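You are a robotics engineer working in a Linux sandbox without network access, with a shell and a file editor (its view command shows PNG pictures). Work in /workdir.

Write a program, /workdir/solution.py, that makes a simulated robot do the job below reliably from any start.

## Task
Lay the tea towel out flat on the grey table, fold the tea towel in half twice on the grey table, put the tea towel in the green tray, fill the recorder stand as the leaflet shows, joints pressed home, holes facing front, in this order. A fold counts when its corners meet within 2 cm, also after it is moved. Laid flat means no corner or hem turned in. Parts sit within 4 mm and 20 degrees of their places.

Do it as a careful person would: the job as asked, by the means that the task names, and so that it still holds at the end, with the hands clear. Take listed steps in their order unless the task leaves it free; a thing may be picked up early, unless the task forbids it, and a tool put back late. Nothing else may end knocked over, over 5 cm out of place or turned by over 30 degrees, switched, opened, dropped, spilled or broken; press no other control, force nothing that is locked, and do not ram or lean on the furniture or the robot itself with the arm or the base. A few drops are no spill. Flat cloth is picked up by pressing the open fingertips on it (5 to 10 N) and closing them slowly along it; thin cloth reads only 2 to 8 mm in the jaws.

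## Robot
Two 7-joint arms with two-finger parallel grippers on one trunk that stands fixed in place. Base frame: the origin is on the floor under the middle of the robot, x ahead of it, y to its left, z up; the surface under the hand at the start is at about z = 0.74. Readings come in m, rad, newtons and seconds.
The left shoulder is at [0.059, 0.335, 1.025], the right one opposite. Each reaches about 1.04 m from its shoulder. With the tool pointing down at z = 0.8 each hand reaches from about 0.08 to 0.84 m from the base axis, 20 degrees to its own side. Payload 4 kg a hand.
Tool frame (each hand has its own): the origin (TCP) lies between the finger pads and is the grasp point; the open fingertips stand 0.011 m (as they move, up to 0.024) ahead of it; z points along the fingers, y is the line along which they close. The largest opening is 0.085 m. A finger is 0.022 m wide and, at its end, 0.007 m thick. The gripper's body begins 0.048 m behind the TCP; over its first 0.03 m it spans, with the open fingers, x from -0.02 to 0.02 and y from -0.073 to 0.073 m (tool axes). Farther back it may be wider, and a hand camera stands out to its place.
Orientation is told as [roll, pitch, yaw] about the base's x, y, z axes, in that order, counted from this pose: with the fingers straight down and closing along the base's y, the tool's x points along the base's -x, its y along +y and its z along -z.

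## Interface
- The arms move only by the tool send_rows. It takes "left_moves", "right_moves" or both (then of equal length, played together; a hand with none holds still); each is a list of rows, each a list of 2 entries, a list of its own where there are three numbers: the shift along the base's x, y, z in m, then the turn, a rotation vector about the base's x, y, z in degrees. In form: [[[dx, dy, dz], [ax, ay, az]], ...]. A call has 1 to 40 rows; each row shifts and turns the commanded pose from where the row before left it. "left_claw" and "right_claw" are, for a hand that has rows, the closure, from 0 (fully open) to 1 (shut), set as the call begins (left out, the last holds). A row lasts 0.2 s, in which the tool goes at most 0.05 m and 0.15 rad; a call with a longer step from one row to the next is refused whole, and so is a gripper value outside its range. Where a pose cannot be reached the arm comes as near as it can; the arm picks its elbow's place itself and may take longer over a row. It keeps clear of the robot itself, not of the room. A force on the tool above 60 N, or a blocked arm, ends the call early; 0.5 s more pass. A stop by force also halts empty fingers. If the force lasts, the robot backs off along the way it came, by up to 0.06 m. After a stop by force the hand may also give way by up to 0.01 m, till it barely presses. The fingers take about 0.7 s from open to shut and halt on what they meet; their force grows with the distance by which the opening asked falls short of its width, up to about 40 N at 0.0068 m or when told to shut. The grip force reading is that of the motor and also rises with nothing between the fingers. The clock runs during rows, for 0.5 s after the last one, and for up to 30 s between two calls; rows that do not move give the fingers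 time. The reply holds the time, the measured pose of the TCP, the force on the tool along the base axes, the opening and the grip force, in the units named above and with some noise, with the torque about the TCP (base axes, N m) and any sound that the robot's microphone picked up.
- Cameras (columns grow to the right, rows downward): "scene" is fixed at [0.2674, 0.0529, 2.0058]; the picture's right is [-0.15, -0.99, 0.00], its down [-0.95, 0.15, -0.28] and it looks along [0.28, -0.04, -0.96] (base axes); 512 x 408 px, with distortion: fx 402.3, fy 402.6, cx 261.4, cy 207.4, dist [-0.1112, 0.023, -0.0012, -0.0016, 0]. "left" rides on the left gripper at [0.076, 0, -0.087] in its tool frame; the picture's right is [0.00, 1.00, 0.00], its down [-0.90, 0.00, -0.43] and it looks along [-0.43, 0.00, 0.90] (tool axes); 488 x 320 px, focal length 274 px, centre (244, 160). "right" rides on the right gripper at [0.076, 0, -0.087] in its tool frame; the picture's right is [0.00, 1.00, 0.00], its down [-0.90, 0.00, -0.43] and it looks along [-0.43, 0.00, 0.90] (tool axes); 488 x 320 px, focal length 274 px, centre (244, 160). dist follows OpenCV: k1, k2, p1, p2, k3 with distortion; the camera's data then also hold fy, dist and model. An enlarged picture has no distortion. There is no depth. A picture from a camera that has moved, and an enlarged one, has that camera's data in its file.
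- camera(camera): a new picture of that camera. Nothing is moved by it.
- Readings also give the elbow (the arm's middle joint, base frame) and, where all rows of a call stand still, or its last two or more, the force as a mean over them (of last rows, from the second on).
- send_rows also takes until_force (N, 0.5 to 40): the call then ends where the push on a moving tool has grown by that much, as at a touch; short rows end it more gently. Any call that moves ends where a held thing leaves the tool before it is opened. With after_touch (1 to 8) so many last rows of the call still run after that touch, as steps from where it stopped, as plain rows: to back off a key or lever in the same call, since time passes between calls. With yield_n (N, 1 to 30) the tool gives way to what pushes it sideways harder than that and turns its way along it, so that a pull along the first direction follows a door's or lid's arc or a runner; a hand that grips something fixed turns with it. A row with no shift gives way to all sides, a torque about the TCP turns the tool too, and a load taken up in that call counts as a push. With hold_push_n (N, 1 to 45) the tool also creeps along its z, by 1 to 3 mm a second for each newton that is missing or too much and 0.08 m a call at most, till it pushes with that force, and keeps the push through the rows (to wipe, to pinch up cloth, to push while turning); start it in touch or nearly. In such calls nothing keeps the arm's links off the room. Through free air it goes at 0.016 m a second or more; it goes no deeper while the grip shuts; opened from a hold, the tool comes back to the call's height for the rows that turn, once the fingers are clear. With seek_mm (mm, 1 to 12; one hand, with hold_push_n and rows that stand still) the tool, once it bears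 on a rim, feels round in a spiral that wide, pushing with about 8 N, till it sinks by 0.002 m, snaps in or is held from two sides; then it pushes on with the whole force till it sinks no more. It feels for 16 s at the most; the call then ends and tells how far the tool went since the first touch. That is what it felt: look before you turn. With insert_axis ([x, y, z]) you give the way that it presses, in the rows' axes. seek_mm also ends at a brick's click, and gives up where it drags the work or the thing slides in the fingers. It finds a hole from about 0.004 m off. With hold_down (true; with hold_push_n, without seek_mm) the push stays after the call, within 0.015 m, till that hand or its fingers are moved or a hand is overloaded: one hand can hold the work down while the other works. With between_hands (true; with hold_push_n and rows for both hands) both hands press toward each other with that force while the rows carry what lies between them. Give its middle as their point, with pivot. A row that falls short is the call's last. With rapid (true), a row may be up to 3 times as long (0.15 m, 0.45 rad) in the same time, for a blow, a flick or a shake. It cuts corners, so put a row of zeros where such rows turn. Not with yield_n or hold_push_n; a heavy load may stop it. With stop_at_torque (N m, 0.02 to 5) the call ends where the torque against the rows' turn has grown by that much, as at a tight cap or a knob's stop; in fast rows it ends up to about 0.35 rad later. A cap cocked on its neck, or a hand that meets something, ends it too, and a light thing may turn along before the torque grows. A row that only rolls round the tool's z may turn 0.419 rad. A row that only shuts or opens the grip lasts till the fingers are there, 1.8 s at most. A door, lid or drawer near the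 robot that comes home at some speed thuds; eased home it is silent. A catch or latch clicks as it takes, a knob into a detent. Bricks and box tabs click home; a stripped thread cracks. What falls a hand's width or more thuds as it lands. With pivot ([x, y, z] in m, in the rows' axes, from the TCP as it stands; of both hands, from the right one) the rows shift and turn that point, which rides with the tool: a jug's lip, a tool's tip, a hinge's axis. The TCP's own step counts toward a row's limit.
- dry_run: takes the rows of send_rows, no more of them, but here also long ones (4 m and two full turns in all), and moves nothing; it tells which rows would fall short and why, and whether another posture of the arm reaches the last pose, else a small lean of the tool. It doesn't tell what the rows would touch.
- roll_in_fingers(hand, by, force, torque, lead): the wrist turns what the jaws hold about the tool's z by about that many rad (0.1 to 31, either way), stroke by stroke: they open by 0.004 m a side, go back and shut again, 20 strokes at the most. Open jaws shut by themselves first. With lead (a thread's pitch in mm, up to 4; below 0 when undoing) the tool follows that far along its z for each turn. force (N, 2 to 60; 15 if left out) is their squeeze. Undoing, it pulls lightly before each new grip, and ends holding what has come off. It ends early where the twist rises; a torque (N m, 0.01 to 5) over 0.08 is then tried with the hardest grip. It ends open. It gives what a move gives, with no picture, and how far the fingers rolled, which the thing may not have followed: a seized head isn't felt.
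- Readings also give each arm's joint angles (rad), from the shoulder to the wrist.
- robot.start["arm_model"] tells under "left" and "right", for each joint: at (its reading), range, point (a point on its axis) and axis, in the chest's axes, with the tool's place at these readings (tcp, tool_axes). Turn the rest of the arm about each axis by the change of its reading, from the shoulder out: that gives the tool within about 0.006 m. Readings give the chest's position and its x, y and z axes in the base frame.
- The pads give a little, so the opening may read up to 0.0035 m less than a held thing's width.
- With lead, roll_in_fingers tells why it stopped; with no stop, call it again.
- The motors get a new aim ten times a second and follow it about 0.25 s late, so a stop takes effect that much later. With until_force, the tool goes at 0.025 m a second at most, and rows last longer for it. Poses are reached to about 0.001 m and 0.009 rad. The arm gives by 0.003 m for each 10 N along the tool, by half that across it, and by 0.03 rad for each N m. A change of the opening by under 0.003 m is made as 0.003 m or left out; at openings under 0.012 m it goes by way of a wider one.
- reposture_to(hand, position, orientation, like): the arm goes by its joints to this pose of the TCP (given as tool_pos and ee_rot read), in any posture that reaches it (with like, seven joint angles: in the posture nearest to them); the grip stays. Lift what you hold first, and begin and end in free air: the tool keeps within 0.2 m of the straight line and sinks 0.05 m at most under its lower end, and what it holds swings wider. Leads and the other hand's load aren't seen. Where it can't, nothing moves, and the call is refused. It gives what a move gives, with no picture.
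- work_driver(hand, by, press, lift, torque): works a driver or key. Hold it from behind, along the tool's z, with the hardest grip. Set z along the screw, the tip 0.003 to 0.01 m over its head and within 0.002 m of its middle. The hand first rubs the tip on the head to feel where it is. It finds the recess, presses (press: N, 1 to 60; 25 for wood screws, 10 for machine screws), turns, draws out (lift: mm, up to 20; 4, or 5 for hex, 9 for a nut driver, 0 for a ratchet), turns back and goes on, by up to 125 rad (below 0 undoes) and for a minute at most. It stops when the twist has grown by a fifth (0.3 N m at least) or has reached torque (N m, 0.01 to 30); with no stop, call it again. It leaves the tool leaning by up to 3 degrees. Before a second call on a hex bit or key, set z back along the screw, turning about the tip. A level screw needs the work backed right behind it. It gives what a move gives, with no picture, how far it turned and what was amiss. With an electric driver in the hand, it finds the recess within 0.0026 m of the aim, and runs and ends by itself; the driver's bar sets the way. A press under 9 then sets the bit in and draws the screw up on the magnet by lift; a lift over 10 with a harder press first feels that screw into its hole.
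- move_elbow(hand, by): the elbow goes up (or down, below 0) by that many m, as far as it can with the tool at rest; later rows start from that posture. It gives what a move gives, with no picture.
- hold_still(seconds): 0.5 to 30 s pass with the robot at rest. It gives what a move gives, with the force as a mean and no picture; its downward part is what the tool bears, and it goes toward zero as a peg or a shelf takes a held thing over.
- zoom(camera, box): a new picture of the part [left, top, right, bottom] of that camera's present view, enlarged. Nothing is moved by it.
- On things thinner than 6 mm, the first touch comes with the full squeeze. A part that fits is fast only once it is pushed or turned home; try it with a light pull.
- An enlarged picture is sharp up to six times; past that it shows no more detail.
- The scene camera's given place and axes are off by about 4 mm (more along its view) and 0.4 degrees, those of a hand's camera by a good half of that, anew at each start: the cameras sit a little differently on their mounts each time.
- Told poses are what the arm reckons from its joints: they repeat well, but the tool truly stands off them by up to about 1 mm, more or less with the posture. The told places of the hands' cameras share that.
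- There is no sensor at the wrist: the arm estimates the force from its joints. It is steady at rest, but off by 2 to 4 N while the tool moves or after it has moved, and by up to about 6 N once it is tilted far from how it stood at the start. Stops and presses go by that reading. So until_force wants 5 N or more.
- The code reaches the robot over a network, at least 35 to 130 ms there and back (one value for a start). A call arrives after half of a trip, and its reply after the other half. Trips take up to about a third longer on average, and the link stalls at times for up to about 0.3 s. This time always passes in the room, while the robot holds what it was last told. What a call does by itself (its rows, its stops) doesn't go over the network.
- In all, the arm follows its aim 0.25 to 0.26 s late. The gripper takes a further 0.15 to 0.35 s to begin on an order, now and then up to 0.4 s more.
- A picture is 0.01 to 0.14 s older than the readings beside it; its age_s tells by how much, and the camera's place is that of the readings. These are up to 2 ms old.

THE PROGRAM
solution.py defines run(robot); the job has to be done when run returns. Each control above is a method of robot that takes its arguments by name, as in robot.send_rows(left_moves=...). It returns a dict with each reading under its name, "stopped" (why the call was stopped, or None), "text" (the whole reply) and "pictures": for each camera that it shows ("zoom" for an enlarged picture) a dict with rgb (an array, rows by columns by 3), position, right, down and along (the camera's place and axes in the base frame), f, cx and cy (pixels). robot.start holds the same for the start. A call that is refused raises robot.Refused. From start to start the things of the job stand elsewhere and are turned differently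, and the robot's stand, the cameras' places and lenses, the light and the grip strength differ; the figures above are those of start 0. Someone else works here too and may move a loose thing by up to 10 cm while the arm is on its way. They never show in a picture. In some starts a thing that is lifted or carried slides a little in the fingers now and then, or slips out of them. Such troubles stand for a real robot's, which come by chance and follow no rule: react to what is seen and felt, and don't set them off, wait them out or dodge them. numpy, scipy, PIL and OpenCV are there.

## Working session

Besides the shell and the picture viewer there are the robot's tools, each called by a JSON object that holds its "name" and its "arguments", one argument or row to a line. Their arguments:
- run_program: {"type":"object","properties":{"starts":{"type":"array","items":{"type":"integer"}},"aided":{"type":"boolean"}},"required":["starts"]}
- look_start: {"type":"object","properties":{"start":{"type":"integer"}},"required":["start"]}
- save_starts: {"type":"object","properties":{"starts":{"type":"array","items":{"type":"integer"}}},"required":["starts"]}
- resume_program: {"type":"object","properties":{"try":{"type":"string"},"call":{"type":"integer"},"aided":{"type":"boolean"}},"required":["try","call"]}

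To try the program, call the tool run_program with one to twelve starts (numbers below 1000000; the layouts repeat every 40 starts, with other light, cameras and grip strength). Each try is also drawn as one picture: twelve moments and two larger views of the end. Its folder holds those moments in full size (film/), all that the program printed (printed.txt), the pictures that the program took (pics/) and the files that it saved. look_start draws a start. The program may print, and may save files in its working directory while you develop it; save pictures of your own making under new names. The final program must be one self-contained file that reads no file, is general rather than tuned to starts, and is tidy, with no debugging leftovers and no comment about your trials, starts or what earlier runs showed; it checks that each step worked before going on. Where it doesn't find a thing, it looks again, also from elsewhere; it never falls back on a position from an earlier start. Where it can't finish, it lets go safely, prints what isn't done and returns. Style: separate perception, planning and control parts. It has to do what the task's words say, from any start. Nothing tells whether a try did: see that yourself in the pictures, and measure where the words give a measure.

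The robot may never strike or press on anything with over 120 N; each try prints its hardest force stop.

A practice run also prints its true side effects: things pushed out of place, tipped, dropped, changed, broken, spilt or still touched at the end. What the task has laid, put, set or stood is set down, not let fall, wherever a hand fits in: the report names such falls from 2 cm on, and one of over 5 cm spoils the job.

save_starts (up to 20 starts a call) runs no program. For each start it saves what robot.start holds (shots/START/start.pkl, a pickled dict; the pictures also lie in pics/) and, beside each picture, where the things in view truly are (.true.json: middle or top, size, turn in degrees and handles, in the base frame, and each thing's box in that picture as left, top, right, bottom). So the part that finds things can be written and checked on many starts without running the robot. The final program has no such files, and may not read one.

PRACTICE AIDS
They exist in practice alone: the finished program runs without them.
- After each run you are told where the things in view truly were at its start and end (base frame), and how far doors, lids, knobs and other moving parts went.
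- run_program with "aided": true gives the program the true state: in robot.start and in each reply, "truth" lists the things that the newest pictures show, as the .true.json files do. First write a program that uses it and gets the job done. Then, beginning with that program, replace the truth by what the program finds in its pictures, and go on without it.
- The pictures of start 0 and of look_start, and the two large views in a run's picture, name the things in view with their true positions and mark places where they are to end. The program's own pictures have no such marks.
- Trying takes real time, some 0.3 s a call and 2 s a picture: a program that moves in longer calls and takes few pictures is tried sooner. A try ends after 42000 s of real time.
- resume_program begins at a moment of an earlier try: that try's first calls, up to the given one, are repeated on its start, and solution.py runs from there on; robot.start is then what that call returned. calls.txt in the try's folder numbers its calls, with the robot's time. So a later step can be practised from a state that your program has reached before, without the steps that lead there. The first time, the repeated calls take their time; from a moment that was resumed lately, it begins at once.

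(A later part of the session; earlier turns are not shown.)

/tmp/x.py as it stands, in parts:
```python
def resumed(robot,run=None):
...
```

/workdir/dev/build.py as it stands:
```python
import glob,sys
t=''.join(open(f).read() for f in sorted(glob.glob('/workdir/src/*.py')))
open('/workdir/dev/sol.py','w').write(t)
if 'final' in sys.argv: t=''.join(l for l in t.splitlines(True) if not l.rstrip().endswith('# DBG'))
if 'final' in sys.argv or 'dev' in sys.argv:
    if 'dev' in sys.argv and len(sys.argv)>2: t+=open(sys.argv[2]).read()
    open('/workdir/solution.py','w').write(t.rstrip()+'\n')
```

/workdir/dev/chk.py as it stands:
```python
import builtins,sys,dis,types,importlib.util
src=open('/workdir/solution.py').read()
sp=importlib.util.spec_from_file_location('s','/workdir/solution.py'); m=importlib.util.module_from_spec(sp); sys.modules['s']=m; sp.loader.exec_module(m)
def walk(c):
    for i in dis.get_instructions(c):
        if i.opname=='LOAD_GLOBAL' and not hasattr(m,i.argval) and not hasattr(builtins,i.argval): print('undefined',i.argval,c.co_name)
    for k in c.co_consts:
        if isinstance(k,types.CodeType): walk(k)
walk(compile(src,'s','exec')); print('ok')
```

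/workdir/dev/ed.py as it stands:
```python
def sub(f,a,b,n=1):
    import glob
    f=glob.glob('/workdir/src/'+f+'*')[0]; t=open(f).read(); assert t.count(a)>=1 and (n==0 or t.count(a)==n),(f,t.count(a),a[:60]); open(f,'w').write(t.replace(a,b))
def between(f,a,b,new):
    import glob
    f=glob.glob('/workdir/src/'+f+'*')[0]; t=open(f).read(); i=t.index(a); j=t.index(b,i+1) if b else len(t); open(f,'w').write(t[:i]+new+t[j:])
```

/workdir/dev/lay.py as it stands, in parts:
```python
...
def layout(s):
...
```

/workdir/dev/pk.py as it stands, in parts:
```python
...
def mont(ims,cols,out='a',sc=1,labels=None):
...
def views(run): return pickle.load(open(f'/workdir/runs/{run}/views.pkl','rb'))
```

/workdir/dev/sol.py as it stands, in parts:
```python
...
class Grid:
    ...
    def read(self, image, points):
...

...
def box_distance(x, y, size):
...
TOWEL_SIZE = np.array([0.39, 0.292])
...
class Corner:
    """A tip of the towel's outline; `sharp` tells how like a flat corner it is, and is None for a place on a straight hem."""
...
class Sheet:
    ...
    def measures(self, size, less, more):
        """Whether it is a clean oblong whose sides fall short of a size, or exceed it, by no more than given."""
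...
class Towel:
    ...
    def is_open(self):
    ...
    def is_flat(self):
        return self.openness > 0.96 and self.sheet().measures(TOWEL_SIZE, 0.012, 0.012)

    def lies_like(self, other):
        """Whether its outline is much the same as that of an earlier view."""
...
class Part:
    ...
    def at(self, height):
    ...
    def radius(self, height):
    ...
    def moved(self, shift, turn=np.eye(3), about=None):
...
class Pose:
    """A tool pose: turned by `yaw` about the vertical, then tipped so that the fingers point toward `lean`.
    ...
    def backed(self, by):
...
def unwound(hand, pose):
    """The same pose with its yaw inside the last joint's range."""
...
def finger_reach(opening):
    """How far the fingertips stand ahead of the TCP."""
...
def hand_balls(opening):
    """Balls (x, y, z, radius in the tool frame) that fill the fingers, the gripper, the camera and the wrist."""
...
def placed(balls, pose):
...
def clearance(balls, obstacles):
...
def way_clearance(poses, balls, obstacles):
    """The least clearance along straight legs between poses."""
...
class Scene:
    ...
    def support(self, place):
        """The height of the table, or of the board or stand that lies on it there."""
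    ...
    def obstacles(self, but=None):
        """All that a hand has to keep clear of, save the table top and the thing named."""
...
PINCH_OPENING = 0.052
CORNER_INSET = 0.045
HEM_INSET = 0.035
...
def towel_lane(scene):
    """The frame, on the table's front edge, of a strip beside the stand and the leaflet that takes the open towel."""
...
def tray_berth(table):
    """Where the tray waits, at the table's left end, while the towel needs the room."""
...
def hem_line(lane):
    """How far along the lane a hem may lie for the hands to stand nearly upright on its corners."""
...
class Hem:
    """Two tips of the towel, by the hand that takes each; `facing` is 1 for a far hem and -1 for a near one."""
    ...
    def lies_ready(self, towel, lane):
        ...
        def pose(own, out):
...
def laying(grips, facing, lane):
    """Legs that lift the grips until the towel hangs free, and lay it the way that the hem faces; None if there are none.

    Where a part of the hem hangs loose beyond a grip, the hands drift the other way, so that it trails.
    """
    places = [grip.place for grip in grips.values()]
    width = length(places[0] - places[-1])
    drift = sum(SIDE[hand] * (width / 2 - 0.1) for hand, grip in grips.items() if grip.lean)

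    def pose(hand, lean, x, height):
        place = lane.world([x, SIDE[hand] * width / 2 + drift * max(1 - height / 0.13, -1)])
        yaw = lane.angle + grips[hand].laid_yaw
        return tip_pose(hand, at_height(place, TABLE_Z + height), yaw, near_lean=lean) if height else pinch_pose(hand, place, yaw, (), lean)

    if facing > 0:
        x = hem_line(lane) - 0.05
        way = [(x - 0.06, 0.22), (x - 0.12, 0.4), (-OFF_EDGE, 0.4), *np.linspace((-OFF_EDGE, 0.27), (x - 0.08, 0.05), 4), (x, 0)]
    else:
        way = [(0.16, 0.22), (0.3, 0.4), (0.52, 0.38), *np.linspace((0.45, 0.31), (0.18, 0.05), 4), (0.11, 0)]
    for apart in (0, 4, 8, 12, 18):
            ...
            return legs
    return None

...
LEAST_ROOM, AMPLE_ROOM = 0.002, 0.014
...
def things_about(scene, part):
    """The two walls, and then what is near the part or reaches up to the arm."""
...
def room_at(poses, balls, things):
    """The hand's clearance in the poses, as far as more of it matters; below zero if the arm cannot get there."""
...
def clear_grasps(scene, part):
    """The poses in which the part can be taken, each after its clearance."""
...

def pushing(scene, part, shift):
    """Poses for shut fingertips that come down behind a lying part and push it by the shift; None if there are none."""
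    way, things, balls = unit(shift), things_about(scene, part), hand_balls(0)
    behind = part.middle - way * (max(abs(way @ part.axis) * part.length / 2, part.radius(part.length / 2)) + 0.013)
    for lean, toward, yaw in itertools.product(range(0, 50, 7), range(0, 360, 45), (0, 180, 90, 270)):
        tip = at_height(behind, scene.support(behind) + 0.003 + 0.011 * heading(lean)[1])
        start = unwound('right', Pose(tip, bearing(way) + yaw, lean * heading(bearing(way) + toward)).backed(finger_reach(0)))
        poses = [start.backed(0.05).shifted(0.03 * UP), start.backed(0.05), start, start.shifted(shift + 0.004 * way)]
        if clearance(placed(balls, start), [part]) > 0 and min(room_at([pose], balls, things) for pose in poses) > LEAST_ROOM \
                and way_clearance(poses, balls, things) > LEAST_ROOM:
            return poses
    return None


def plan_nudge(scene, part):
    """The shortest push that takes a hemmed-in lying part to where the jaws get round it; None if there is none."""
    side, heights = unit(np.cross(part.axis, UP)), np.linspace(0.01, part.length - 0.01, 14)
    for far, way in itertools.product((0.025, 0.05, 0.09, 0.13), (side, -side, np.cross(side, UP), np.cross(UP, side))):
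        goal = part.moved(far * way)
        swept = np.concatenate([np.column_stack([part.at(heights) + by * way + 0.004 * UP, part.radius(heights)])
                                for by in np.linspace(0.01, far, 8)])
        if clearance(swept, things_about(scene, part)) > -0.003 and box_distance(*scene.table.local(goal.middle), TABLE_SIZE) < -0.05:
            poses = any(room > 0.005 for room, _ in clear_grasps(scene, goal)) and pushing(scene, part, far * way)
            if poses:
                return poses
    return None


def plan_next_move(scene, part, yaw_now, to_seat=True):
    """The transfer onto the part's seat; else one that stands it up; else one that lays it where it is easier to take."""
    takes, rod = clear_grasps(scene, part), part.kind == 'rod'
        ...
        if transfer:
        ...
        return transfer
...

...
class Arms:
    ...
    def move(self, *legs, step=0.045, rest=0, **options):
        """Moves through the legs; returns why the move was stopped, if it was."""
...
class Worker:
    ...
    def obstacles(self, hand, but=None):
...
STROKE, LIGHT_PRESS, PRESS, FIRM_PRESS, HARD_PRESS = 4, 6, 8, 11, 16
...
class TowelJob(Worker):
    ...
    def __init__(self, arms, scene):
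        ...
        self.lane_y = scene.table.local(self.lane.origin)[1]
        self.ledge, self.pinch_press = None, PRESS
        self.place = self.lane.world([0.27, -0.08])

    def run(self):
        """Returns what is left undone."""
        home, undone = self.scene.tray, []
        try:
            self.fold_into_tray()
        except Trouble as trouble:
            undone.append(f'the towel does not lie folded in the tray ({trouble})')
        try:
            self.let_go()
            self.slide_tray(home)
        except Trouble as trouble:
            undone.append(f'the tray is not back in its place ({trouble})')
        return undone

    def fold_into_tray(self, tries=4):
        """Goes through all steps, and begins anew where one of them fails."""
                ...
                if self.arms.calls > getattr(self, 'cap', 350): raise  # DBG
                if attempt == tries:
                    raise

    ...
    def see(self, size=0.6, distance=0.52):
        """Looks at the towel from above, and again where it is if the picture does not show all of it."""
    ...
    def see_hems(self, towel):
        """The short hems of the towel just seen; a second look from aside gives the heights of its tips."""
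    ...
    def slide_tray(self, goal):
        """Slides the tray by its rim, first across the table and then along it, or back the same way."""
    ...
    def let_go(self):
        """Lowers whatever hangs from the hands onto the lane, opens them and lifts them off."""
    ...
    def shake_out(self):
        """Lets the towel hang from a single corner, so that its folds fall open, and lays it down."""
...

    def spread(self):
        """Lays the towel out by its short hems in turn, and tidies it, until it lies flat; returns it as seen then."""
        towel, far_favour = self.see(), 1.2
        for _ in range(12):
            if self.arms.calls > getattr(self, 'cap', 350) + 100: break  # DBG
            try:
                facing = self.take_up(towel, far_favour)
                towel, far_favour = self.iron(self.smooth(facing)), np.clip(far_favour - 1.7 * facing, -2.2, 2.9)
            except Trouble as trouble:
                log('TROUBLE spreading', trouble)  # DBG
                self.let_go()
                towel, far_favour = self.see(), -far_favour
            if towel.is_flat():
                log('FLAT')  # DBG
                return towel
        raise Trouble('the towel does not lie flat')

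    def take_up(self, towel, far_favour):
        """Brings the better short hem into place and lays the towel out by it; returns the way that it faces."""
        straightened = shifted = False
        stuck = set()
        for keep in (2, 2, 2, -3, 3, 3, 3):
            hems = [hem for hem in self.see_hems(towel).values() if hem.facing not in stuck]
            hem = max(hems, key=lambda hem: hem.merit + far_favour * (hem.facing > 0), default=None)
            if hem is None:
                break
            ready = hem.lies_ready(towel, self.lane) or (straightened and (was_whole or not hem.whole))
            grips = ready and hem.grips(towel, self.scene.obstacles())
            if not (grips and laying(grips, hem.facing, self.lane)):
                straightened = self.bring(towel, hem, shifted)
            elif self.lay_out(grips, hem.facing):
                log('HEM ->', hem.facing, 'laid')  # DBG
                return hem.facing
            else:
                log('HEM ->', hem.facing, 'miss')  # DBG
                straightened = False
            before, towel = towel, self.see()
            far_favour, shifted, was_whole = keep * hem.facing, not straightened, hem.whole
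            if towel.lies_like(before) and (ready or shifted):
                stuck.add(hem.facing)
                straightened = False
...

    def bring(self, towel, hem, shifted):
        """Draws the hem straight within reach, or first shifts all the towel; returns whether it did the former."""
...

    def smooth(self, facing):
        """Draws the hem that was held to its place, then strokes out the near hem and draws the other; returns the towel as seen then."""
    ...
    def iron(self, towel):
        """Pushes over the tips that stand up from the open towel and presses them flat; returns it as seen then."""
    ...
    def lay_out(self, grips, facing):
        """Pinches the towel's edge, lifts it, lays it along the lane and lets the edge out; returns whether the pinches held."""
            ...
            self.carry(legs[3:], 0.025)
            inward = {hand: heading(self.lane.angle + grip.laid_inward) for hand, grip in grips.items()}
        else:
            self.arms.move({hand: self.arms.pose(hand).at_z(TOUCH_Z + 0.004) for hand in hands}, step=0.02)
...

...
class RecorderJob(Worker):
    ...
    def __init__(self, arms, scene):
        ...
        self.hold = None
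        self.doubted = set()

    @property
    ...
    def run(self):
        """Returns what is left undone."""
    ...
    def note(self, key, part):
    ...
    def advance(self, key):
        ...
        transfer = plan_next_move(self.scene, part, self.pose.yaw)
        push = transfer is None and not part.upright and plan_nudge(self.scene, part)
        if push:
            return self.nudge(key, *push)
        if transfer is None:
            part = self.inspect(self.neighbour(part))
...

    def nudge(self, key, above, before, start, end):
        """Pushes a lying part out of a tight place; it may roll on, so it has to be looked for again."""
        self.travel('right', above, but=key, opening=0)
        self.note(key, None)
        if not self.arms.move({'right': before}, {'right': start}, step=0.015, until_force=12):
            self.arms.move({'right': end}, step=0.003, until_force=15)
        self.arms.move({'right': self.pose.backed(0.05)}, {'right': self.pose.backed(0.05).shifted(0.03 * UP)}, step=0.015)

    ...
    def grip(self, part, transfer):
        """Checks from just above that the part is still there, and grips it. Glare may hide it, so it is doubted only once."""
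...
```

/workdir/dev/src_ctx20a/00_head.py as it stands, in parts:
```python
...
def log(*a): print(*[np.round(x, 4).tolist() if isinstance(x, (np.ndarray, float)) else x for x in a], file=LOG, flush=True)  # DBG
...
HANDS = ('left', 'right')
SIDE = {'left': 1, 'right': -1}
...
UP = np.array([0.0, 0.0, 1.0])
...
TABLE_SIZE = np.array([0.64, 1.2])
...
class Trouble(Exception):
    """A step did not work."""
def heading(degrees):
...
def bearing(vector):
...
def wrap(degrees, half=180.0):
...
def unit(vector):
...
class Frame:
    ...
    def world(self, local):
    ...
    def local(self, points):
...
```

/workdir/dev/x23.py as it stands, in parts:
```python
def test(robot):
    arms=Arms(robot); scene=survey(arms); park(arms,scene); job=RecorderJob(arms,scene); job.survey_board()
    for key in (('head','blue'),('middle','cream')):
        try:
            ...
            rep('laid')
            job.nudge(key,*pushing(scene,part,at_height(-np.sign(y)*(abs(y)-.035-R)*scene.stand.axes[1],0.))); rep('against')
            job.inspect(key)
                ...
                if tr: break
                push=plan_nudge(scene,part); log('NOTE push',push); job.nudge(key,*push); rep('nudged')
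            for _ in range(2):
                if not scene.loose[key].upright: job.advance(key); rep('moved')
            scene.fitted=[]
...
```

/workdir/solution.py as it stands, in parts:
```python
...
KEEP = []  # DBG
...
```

```bash
cd /workdir; python - <<'E'
import sys; sys.path.insert(0,'dev')
from ed import sub,between
sub('60',"(x - 0.08, 0.05), 4), (x, 0)]","(x - 0.08, 0.05), 4),\n               (x + 0.018, 0.04), (x, 0)]")
sub('60',"(0.18, 0.05), 4), (0.11, 0)]","(0.18, 0.05), 4), (0.092, 0.04), (0.11, 0)]")
sub('60','''    Where a part of the hem hangs loose beyond a grip, the hands drift the other way, so that it trails.
''','''    Where a part of the hem hangs loose beyond a grip, the hands drift the other way, so that it trails. They touch
    down going backward, or the tips that hang from the fingers would be swept under.
''')
sub('60','CORNER_INSET = 0.045','CORNER_INSET = 0.047')
sub('30','measures(TOWEL_SIZE, 0.012, 0.012)','measures(TOWEL_SIZE, 0.012, 0.018)')
between('80','    def run(self):','    def fold_into_tray','''    def run(self):
        """Returns what is left undone."""
        home, undone = self.scene.tray, ['the towel does not lie folded in the tray', 'the tray is not back in its place']
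        try:
            self.fold_into_tray()
            undone.pop(0)
            self.slide_tray(home)
        except Trouble as trouble:
            with contextlib.suppress(Trouble):
                self.let_go()
            return [f'{" and ".join(undone)} ({trouble})']
        return []

''')
sub('80','''        self.ledge, self.pinch_press = None, PRESS
''','''        self.ledge, self.pinch_press, self.rounds_left = None, PRESS, 13
''')
sub('80',"if attempt == tries:","if attempt == tries or not self.rounds_left:")
between('80','    def spread(self):','    def bring(','''    def spread(self):
        """Lays the towel out by its short hems in turn, and tidies it, until it lies flat; returns it as seen then.

        A tip that stays turned in all the same lies underneath, so the towel is turned over to get at it.
        """
        towel, far_favour, in_vain = self.see(), 1.2, 0
        while self.rounds_left:
            if self.arms.calls > getattr(self, 'cap', 350) + 100: break  # DBG
            in_vain += self.__dict__.pop('vain', 0)  # DBG
            self.rounds_left -= 1
            try:
                facing = self.take_up(towel, far_favour, in_vain == 2)
                towel, far_favour = self.iron(self.smooth(facing)), np.clip(far_favour - 1.7 * facing, -2.2, 2.9)
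            except Trouble as trouble:
                log('TROUBLE spreading', trouble)  # DBG
                self.let_go()
                towel, far_favour = self.see(), -far_favour
            if towel.is_flat():
                log('FLAT')  # DBG
                return towel
            in_vain = in_vain + 1 if towel.is_open() and in_vain < 2 else 0
        raise Trouble('the towel does not lie flat')

    def take_up(self, towel, far_favour, turn_over):
        """Brings the better short hem into place and lays the towel out by it; returns the way that it then faces."""
        straightened = shifted = False
        stuck = set()
        for keep in (2, 2, 2, -3, 3, 3, 3):
            hems = [hem for hem in self.see_hems(towel).values() if hem.facing not in stuck]
            hem = max(hems, key=lambda hem: hem.merit + far_favour * (hem.facing > 0), default=None)
            if hem is None:
                break
            ready = hem.lies_ready(towel, self.lane) or (straightened and (was_whole or not hem.whole))
            grips, way = ready and hem.grips(towel, self.scene.obstacles()), -hem.facing if turn_over else hem.facing
            if not (grips and laying(grips, way, self.lane)):
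                straightened = self.bring(towel, hem, shifted)
            elif self.lay_out(grips, way):
                log('HEM ->', way, 'over' if turn_over else 'laid')  # DBG
                return way
            else:
                log('HEM ->', hem.facing, 'miss')  # DBG
                straightened = False
            before, towel = towel, self.see()
            far_favour, shifted, was_whole = keep * hem.facing, not straightened, hem.whole
            if towel.lies_like(before) and (ready or shifted):
                stuck.add(hem.facing)
                straightened = False
        self.shake_out()
        log('HEM ->', 1, 'shaken')  # DBG
        return 1

''')
sub('80','''            inward = {hand: heading(self.lane.angle + grip.laid_inward) for hand, grip in grips.items()}
''','''            inward = {hand: heading(self.lane.angle + 90 + 90 * facing + wrap(grip.laid_inward, 90)) for hand, grip in grips.items()}
''')
between('65','def pushing(','def plan_next_move','''def pushing(scene, part, shift):
    """Poses for shut fingertips that come down behind a lying part and push it by the shift; None if there are none."""
    way, things, balls = unit(shift), things_about(scene, part), hand_balls(0)
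    behind = part.middle - way * (max(abs(way @ part.axis) * part.length / 2, part.radius(part.length / 2)) + 0.013)
    for lean, toward, yaw in itertools.product(range(0, 50, 7), range(0, 360, 45), (0, 180, 90, 270)):
        start = unwound('right', Pose(behind, bearing(way) + yaw, lean * heading(bearing(way) + toward)).backed(finger_reach(0)))
        start = start.shifted(UP * (scene.support(behind) + 0.003 - min(placed(balls, start) @ [0, 0, 1, -1])))
        poses = [start.backed(0.05).shifted(0.03 * UP), start.backed(0.05), start, start.shifted(shift + 0.004 * way)]
        if clearance(placed(balls, start), [part]) > 0 and all(room_at([pose], balls, things) > LEAST_ROOM for pose in poses) \\
                and way_clearance(poses, balls, things) > LEAST_ROOM:
            return [pose.shifted(-0.002 * UP) for pose in poses]
    return None


def plan_nudges(scene, part):
    """For each way that is open, the shortest push that takes a hemmed-in lying part to where the jaws get round it."""
    side, heights, pushes = unit(np.cross(part.axis, UP)), np.linspace(0.01, part.length - 0.01, 14), {}
    ways = (side, -side, np.cross(side, UP), np.cross(UP, side))
    for far, (number, way) in itertools.product((0.025, 0.05, 0.09, 0.13), enumerate(ways)):
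        goal = part.moved(far * way)
        swept = np.concatenate([np.column_stack([part.at(heights) + by * way + 0.004 * UP, part.radius(heights)])
                                for by in np.linspace(0.01, far, 8)])
        if not pushes.get(number) and clearance(swept, things_about(scene, part)) > -0.003 \\
                and box_distance(*scene.table.local(goal.middle), TABLE_SIZE) < -0.05 \\
                and any(room > 0.005 for room, _ in clear_grasps(scene, goal)):
            pushes[number] = pushing(scene, part, far * way)
    return list(filter(None, pushes.values()))


''')
sub('90','''        push = transfer is None and not part.upright and plan_nudge(self.scene, part)
        if push:
            return self.nudge(key, *push)
''','''        pushes = transfer is None and not part.upright and plan_nudges(self.scene, part)
        if pushes:
            return self.nudge(key, *pushes[self.nudged.count(key) % len(pushes)])
''')
sub('90','''        self.doubted = set()
''','''        self.doubted, self.nudged = set(), []
''')
sub('90','''        self.note(key, None)
        if not self.arms.move({'right': before}''','''        self.note(key, None)
        self.nudged.append(key)
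        if not self.arms.move({'right': before}''')
E
sed -n 1,90p src/00_head.py | grep -n -A4 "def wrap"; cat > dev/x24.py <<'E'


def test(robot):
    arms,job=resumed(robot); arms.watch=1; job.vain=2; job.cap=130
    job.spread(); log('NOTE []')
E
dev/b.sh x24; python dev/chk.py; cat > dev/t38.py <<'E'
"""lay legs exist in all layouts"""
from lay import *
for s in range(40):
    sc=layout(s); lane=towel_lane(sc); o=''
    for f in (1,-1):
        x=hem_line(lane) if f>0 else .05
        h=Hem({k:Corner(lane.world([x,.146*SIDE[k]]),lane.angle-SIDE[k]*(90+45*f),1.) for k in HANDS},f,3,True); sc.tray=tray_berth(sc.table); g=h.grips(None,sc.obstacles())
        o+='G' if not g else ''.join('.' if laying(g,w,lane) else 'X' for w in (f,-f))
    print(s,o,end=' ')
E
cd dev; python t38.py
```

```text
43:def wrap(degrees, half=180.0):
44-    return (degrees + half) % (2 * half) - half
45-
46-
47-def length(vector):
ok
0 .... 1 .... 2 .... 3 .... 4 .... 5 .... 6 .... 7 .... 8 .... 9 .... 10 .... 11 .... 12 .... 13 .... 14 .... 15 .... 16 .... 17 .... 18 .... 19 .... 20 .... 21 .... 22 .... 23 .... 24 .... 25 .... 26 .... 27 .... 28 .... 29 .... 30 .... 31 .... 32 .... 33 .... 34 .... 35 .... 36 .... 37 ...X 38 .... 39 .... 
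```

{"name": "resume_program", "arguments": {
  "try": "100_start179",
  "call": 127,
  "aided": true
}}

```text
start 179: the program ran to its end; ended at 576 s after 139 calls; force stops 0; side effects: none; picture: runs/107_start179/film.png
truly, at the start (base frame, m): tea towel middle [0.522, -0.058, 0.757], its own corners [[0.436, -0.146, 0.75], [0.485, -0.069, 0.741], [0.682, -0.028, 0.758], [0.447, 0.04, 0.741]], 30% lying open; grey table top [0.631, -0.114, 0.74], turned -96.0 degrees; towel tray top [0.565, 0.189, 0.744], turned -89.0 degrees; recorder stand middle [0.479, -0.259, 0.765], turned -79.0 degrees; cleaning rod middle [0.627, -0.57, 0.855], turned -94.0 degrees; cream foot joint middle [0.429, -0.475, 0.781], turned 69.0 degrees; red foot joint middle [0.348, -0.568, 0.781], turned -124.0 degrees; blue foot joint middle [0.374, -0.489, 0.781], turned -94.0 degrees; cream middle joint middle [0.497, -0.566, 0.835], turned -94.0 degrees; cream head joint middle [0.566, -0.503, 0.811], turned -94.0 degrees; red middle joint middle [0.56, -0.571, 0.835], turned -94.0 degrees; red head joint middle [0.502, -0.499, 0.811], turned -94.0 degrees; blue middle joint middle [0.629, -0.508, 0.835], turned -94.0 degrees; blue head joint middle [0.415, -0.595, 0.761], turned -145.0 degrees; drying board middle [0.499, -0.532, 0.759], turned -94.0 degrees; green tray middle [0.565, 0.189, 0.755], turned -89.0 degrees
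truly, at the end (base frame, m): tea towel middle [0.544, 0.041, 0.741], its own corners [[0.754, 0.17, 0.742], [0.724, -0.118, 0.743], [0.334, -0.088, 0.742], [0.361, 0.197, 0.745]], 100% lying open; grey table top [0.631, -0.114, 0.74], turned -96.0 degrees; towel tray top [0.73, 0.358, 0.744], turned -96.0 degrees; recorder stand middle [0.479, -0.259, 0.765], turned -79.0 degrees; cleaning rod middle [0.627, -0.57, 0.855], turned -94.0 degrees; cream foot joint middle [0.429, -0.475, 0.781], turned 69.0 degrees; red foot joint middle [0.348, -0.568, 0.781], turned -124.0 degrees; blue foot joint middle [0.374, -0.489, 0.781], turned -94.0 degrees; cream middle joint middle [0.497, -0.566, 0.835], turned -94.0 degrees; cream head joint middle [0.566, -0.503, 0.811], turned -94.0 degrees; red middle joint middle [0.56, -0.571, 0.835], turned -94.0 degrees; red head joint middle [0.502, -0.499, 0.811], turned -94.0 degrees; blue middle joint middle [0.629, -0.508, 0.835], turned -94.0 degrees; blue head joint middle [0.415, -0.595, 0.761], turned -145.0 degrees; drying board middle [0.499, -0.532, 0.759], turned -94.0 degrees
```

```bash
cd /workdir; python dev/tq.py 107; grep -a "^SEE\|^TRUE\|HEM ->" runs/107_start179/log.txt | cut -c1-130 | paste - - - | cut -c1-250; cd dev; python - <<'E'
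from pk import *
import re
L=open('../runs/107_start179/log.txt').read().splitlines(); n=0; S=[]
for l in L:
    if l.strip().startswith('#'): n=int(l.split()[0][1:])
    if l.startswith('SEE'): S.append(n+1)
V=[v for v in views('107_start179') if v['call'] in S]
mont([v['rgb'][:,80:400] for v in V],5,sc=.9,labels=[v['call'] for v in V])
E
```

```text
179 L19 103Ftowe FLAT#14(0.98) 103Nover 83Ndraw 85Fdraw 86Flaid 103Fdraw FLAT#108(0.99) 104NiroL FLAT#118(1.0) 104NiroR FLAT#129(1.0) 104FiroR FLAT#138(1.0) end #138
SEE area 0.1173 sides [0.2947, 0.3989, 0.2983, 0.39] fault 0.0166 skew -0.0284	TRUE open 0.98 top 0.756 03 12 01 23 02 13 [378, 385, 294, 277, 492, 460]	HEM -> 1 towed
SEE area 0.1171 sides [0.2895, 0.4009, 0.3008, 0.3894] fault 0.0117 skew -0.0211	TRUE open 0.98 top 0.75 03 12 01 23 02 13 [391, 383, 296, 282, 492, 475]	HEM -> -1 over
SEE area 0.0951 sides [0.3049, 0.324, 0.2774, 0.3316] fault 0.0168 skew 0.0232	TRUE open 0.8 top 0.772 03 12 01 23 02 13 [272, 282, 296, 212, 395, 351]	HEM -> -1 drawn
SEE area 0.0973 sides [0.3027, 0.3248, 0.2889, 0.3315] fault 0.0063 skew 0.0207	TRUE open 0.83 top 0.766 03 12 01 23 02 13 [275, 270, 294, 268, 399, 383]	HEM -> 1 drawn
SEE area 0.0978 sides [0.296, 0.3273, 0.2958, 0.3316] fault 0.0076 skew 0.0169	TRUE open 0.81 top 0.761 03 12 01 23 02 13 [276, 271, 290, 264, 398, 380]	HEM -> 1 laid
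SEE area 0.1175 sides [0.2929, 0.3918, 0.3009, 0.4003] fault 0.0145 skew 0.0094	TRUE open 0.98 top 0.757 03 12 01 23 02 13 [382, 379, 282, 283, 482, 467]	HEM -> 1 drawn
SEE area 0.1187 sides [0.2936, 0.3999, 0.3006, 0.3973] fault 0.0073 skew 0.0095	TRUE open 0.99 top 0.751 03 12 01 23 02 13 [393, 388, 285, 284, 491, 476]	HEM -> -1 iroL
SEE area 0.1188 sides [0.2933, 0.3997, 0.3012, 0.3975] fault 0.0074 skew 0.0102	TRUE open 1.0 top 0.751 03 12 01 23 02 13 [393, 388, 285, 285, 491, 477]	HEM -> -1 iroR
SEE area 0.1189 sides [0.2934, 0.4001, 0.3013, 0.3974] fault 0.007 skew 0.0096	TRUE open 1.0 top 0.751 03 12 01 23 02 13 [393, 389, 285, 286, 492, 477]	HEM -> 1 iroR
SEE area 0.1193 sides [0.2953, 0.3998, 0.3006, 0.3982] fault 0.0069 skew 0.0066	TRUE open 1.0 top 0.75 03 12 01 23 02 13 [393, 391, 289, 286, 492, 480]	
(576, 1440, 3)
```

View /workdir/view/a.png

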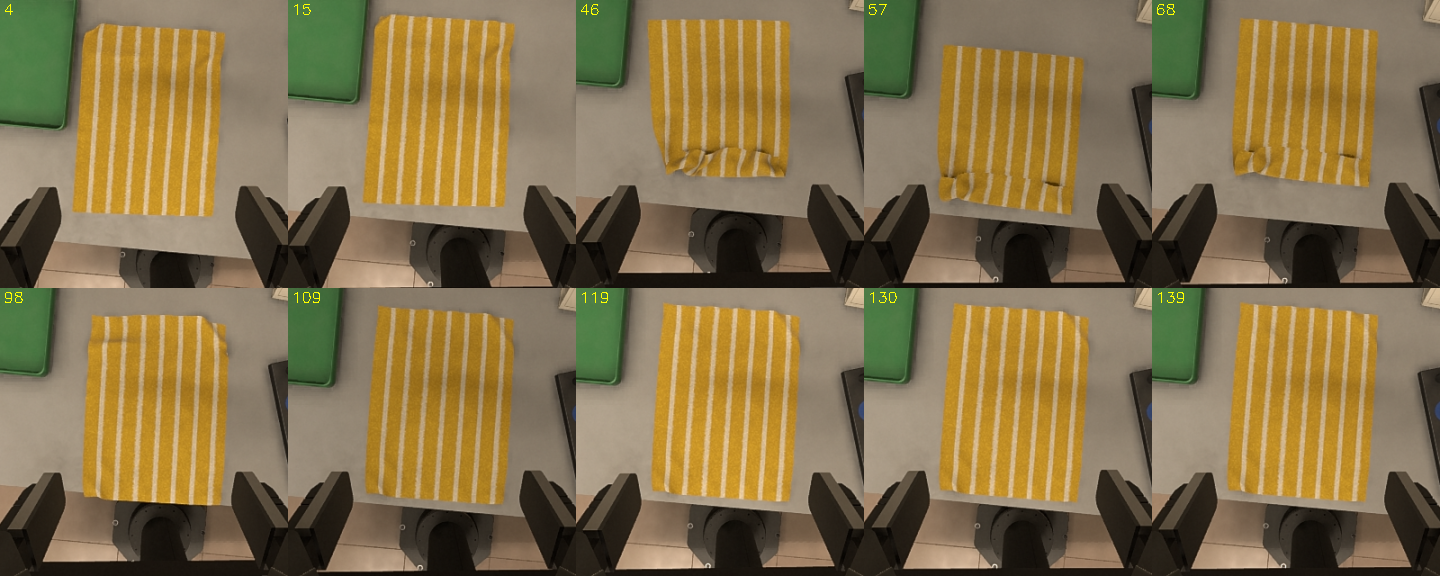

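```bash
cd /workdir; python - <<'E'
import sys; sys.path.insert(0,'dev')
from ed import sub,between
sub('80','''                towel, far_favour = self.iron(self.smooth(facing)), np.clip(far_favour - 1.7 * facing, -2.2, 2.9)
''','''                if in_vain == 2:
                    towel, far_favour = self.see(), -2.2 * facing
                else:
                    towel, far_favour = self.iron(self.smooth(facing)), np.clip(far_favour - 1.7 * facing, -2.2, 2.9)
''')
t=open('dev/x23.py').read()
t=t.replace("push=plan_nudge(scene,part);","push=plan_nudges(scene,part); push=push[job.nudged.count(key)%len(push)];").replace("; rep('against')","; rep('against'); job.nudged=[]")
t=t.replace("(('head','blue'),('middle','cream'))","(('middle','cream'),('head','blue'))").replace("(abs(y)-.035-R)","(abs(y)-.037-R)").replace("if not scene.loose[key].upright:","if key not in scene.loose or not scene.loose[key].upright:")
t+='''
_run=run
def run(robot):
    if not os.getcwd().endswith('start182'): return _run(robot)
    try: test(robot)
    finally: pickle.dump(KEEP,open('views.pkl','wb'))
'''
open('dev/x25.py','w').write(t)
E
python dev/build.py dev dev/x25.py; python -m py_compile solution.py; python dev/chk.py; grep -n "import" solution.py | head -12
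```

```text
ok
7:import contextlib
8:import functools
9:import itertools
10:from dataclasses import dataclass, field, replace
12:import cv2
13:import numpy as np
14:from scipy import ndimage, optimize
15:from scipy.spatial.transform import Rotation
16:import os, sys, pickle, time  # DBG
2931:    except Exception: import traceback; log(traceback.format_exc())  # DBG
2963:            import traceback; log(traceback.format_exc()); scene.fitted=[]
```

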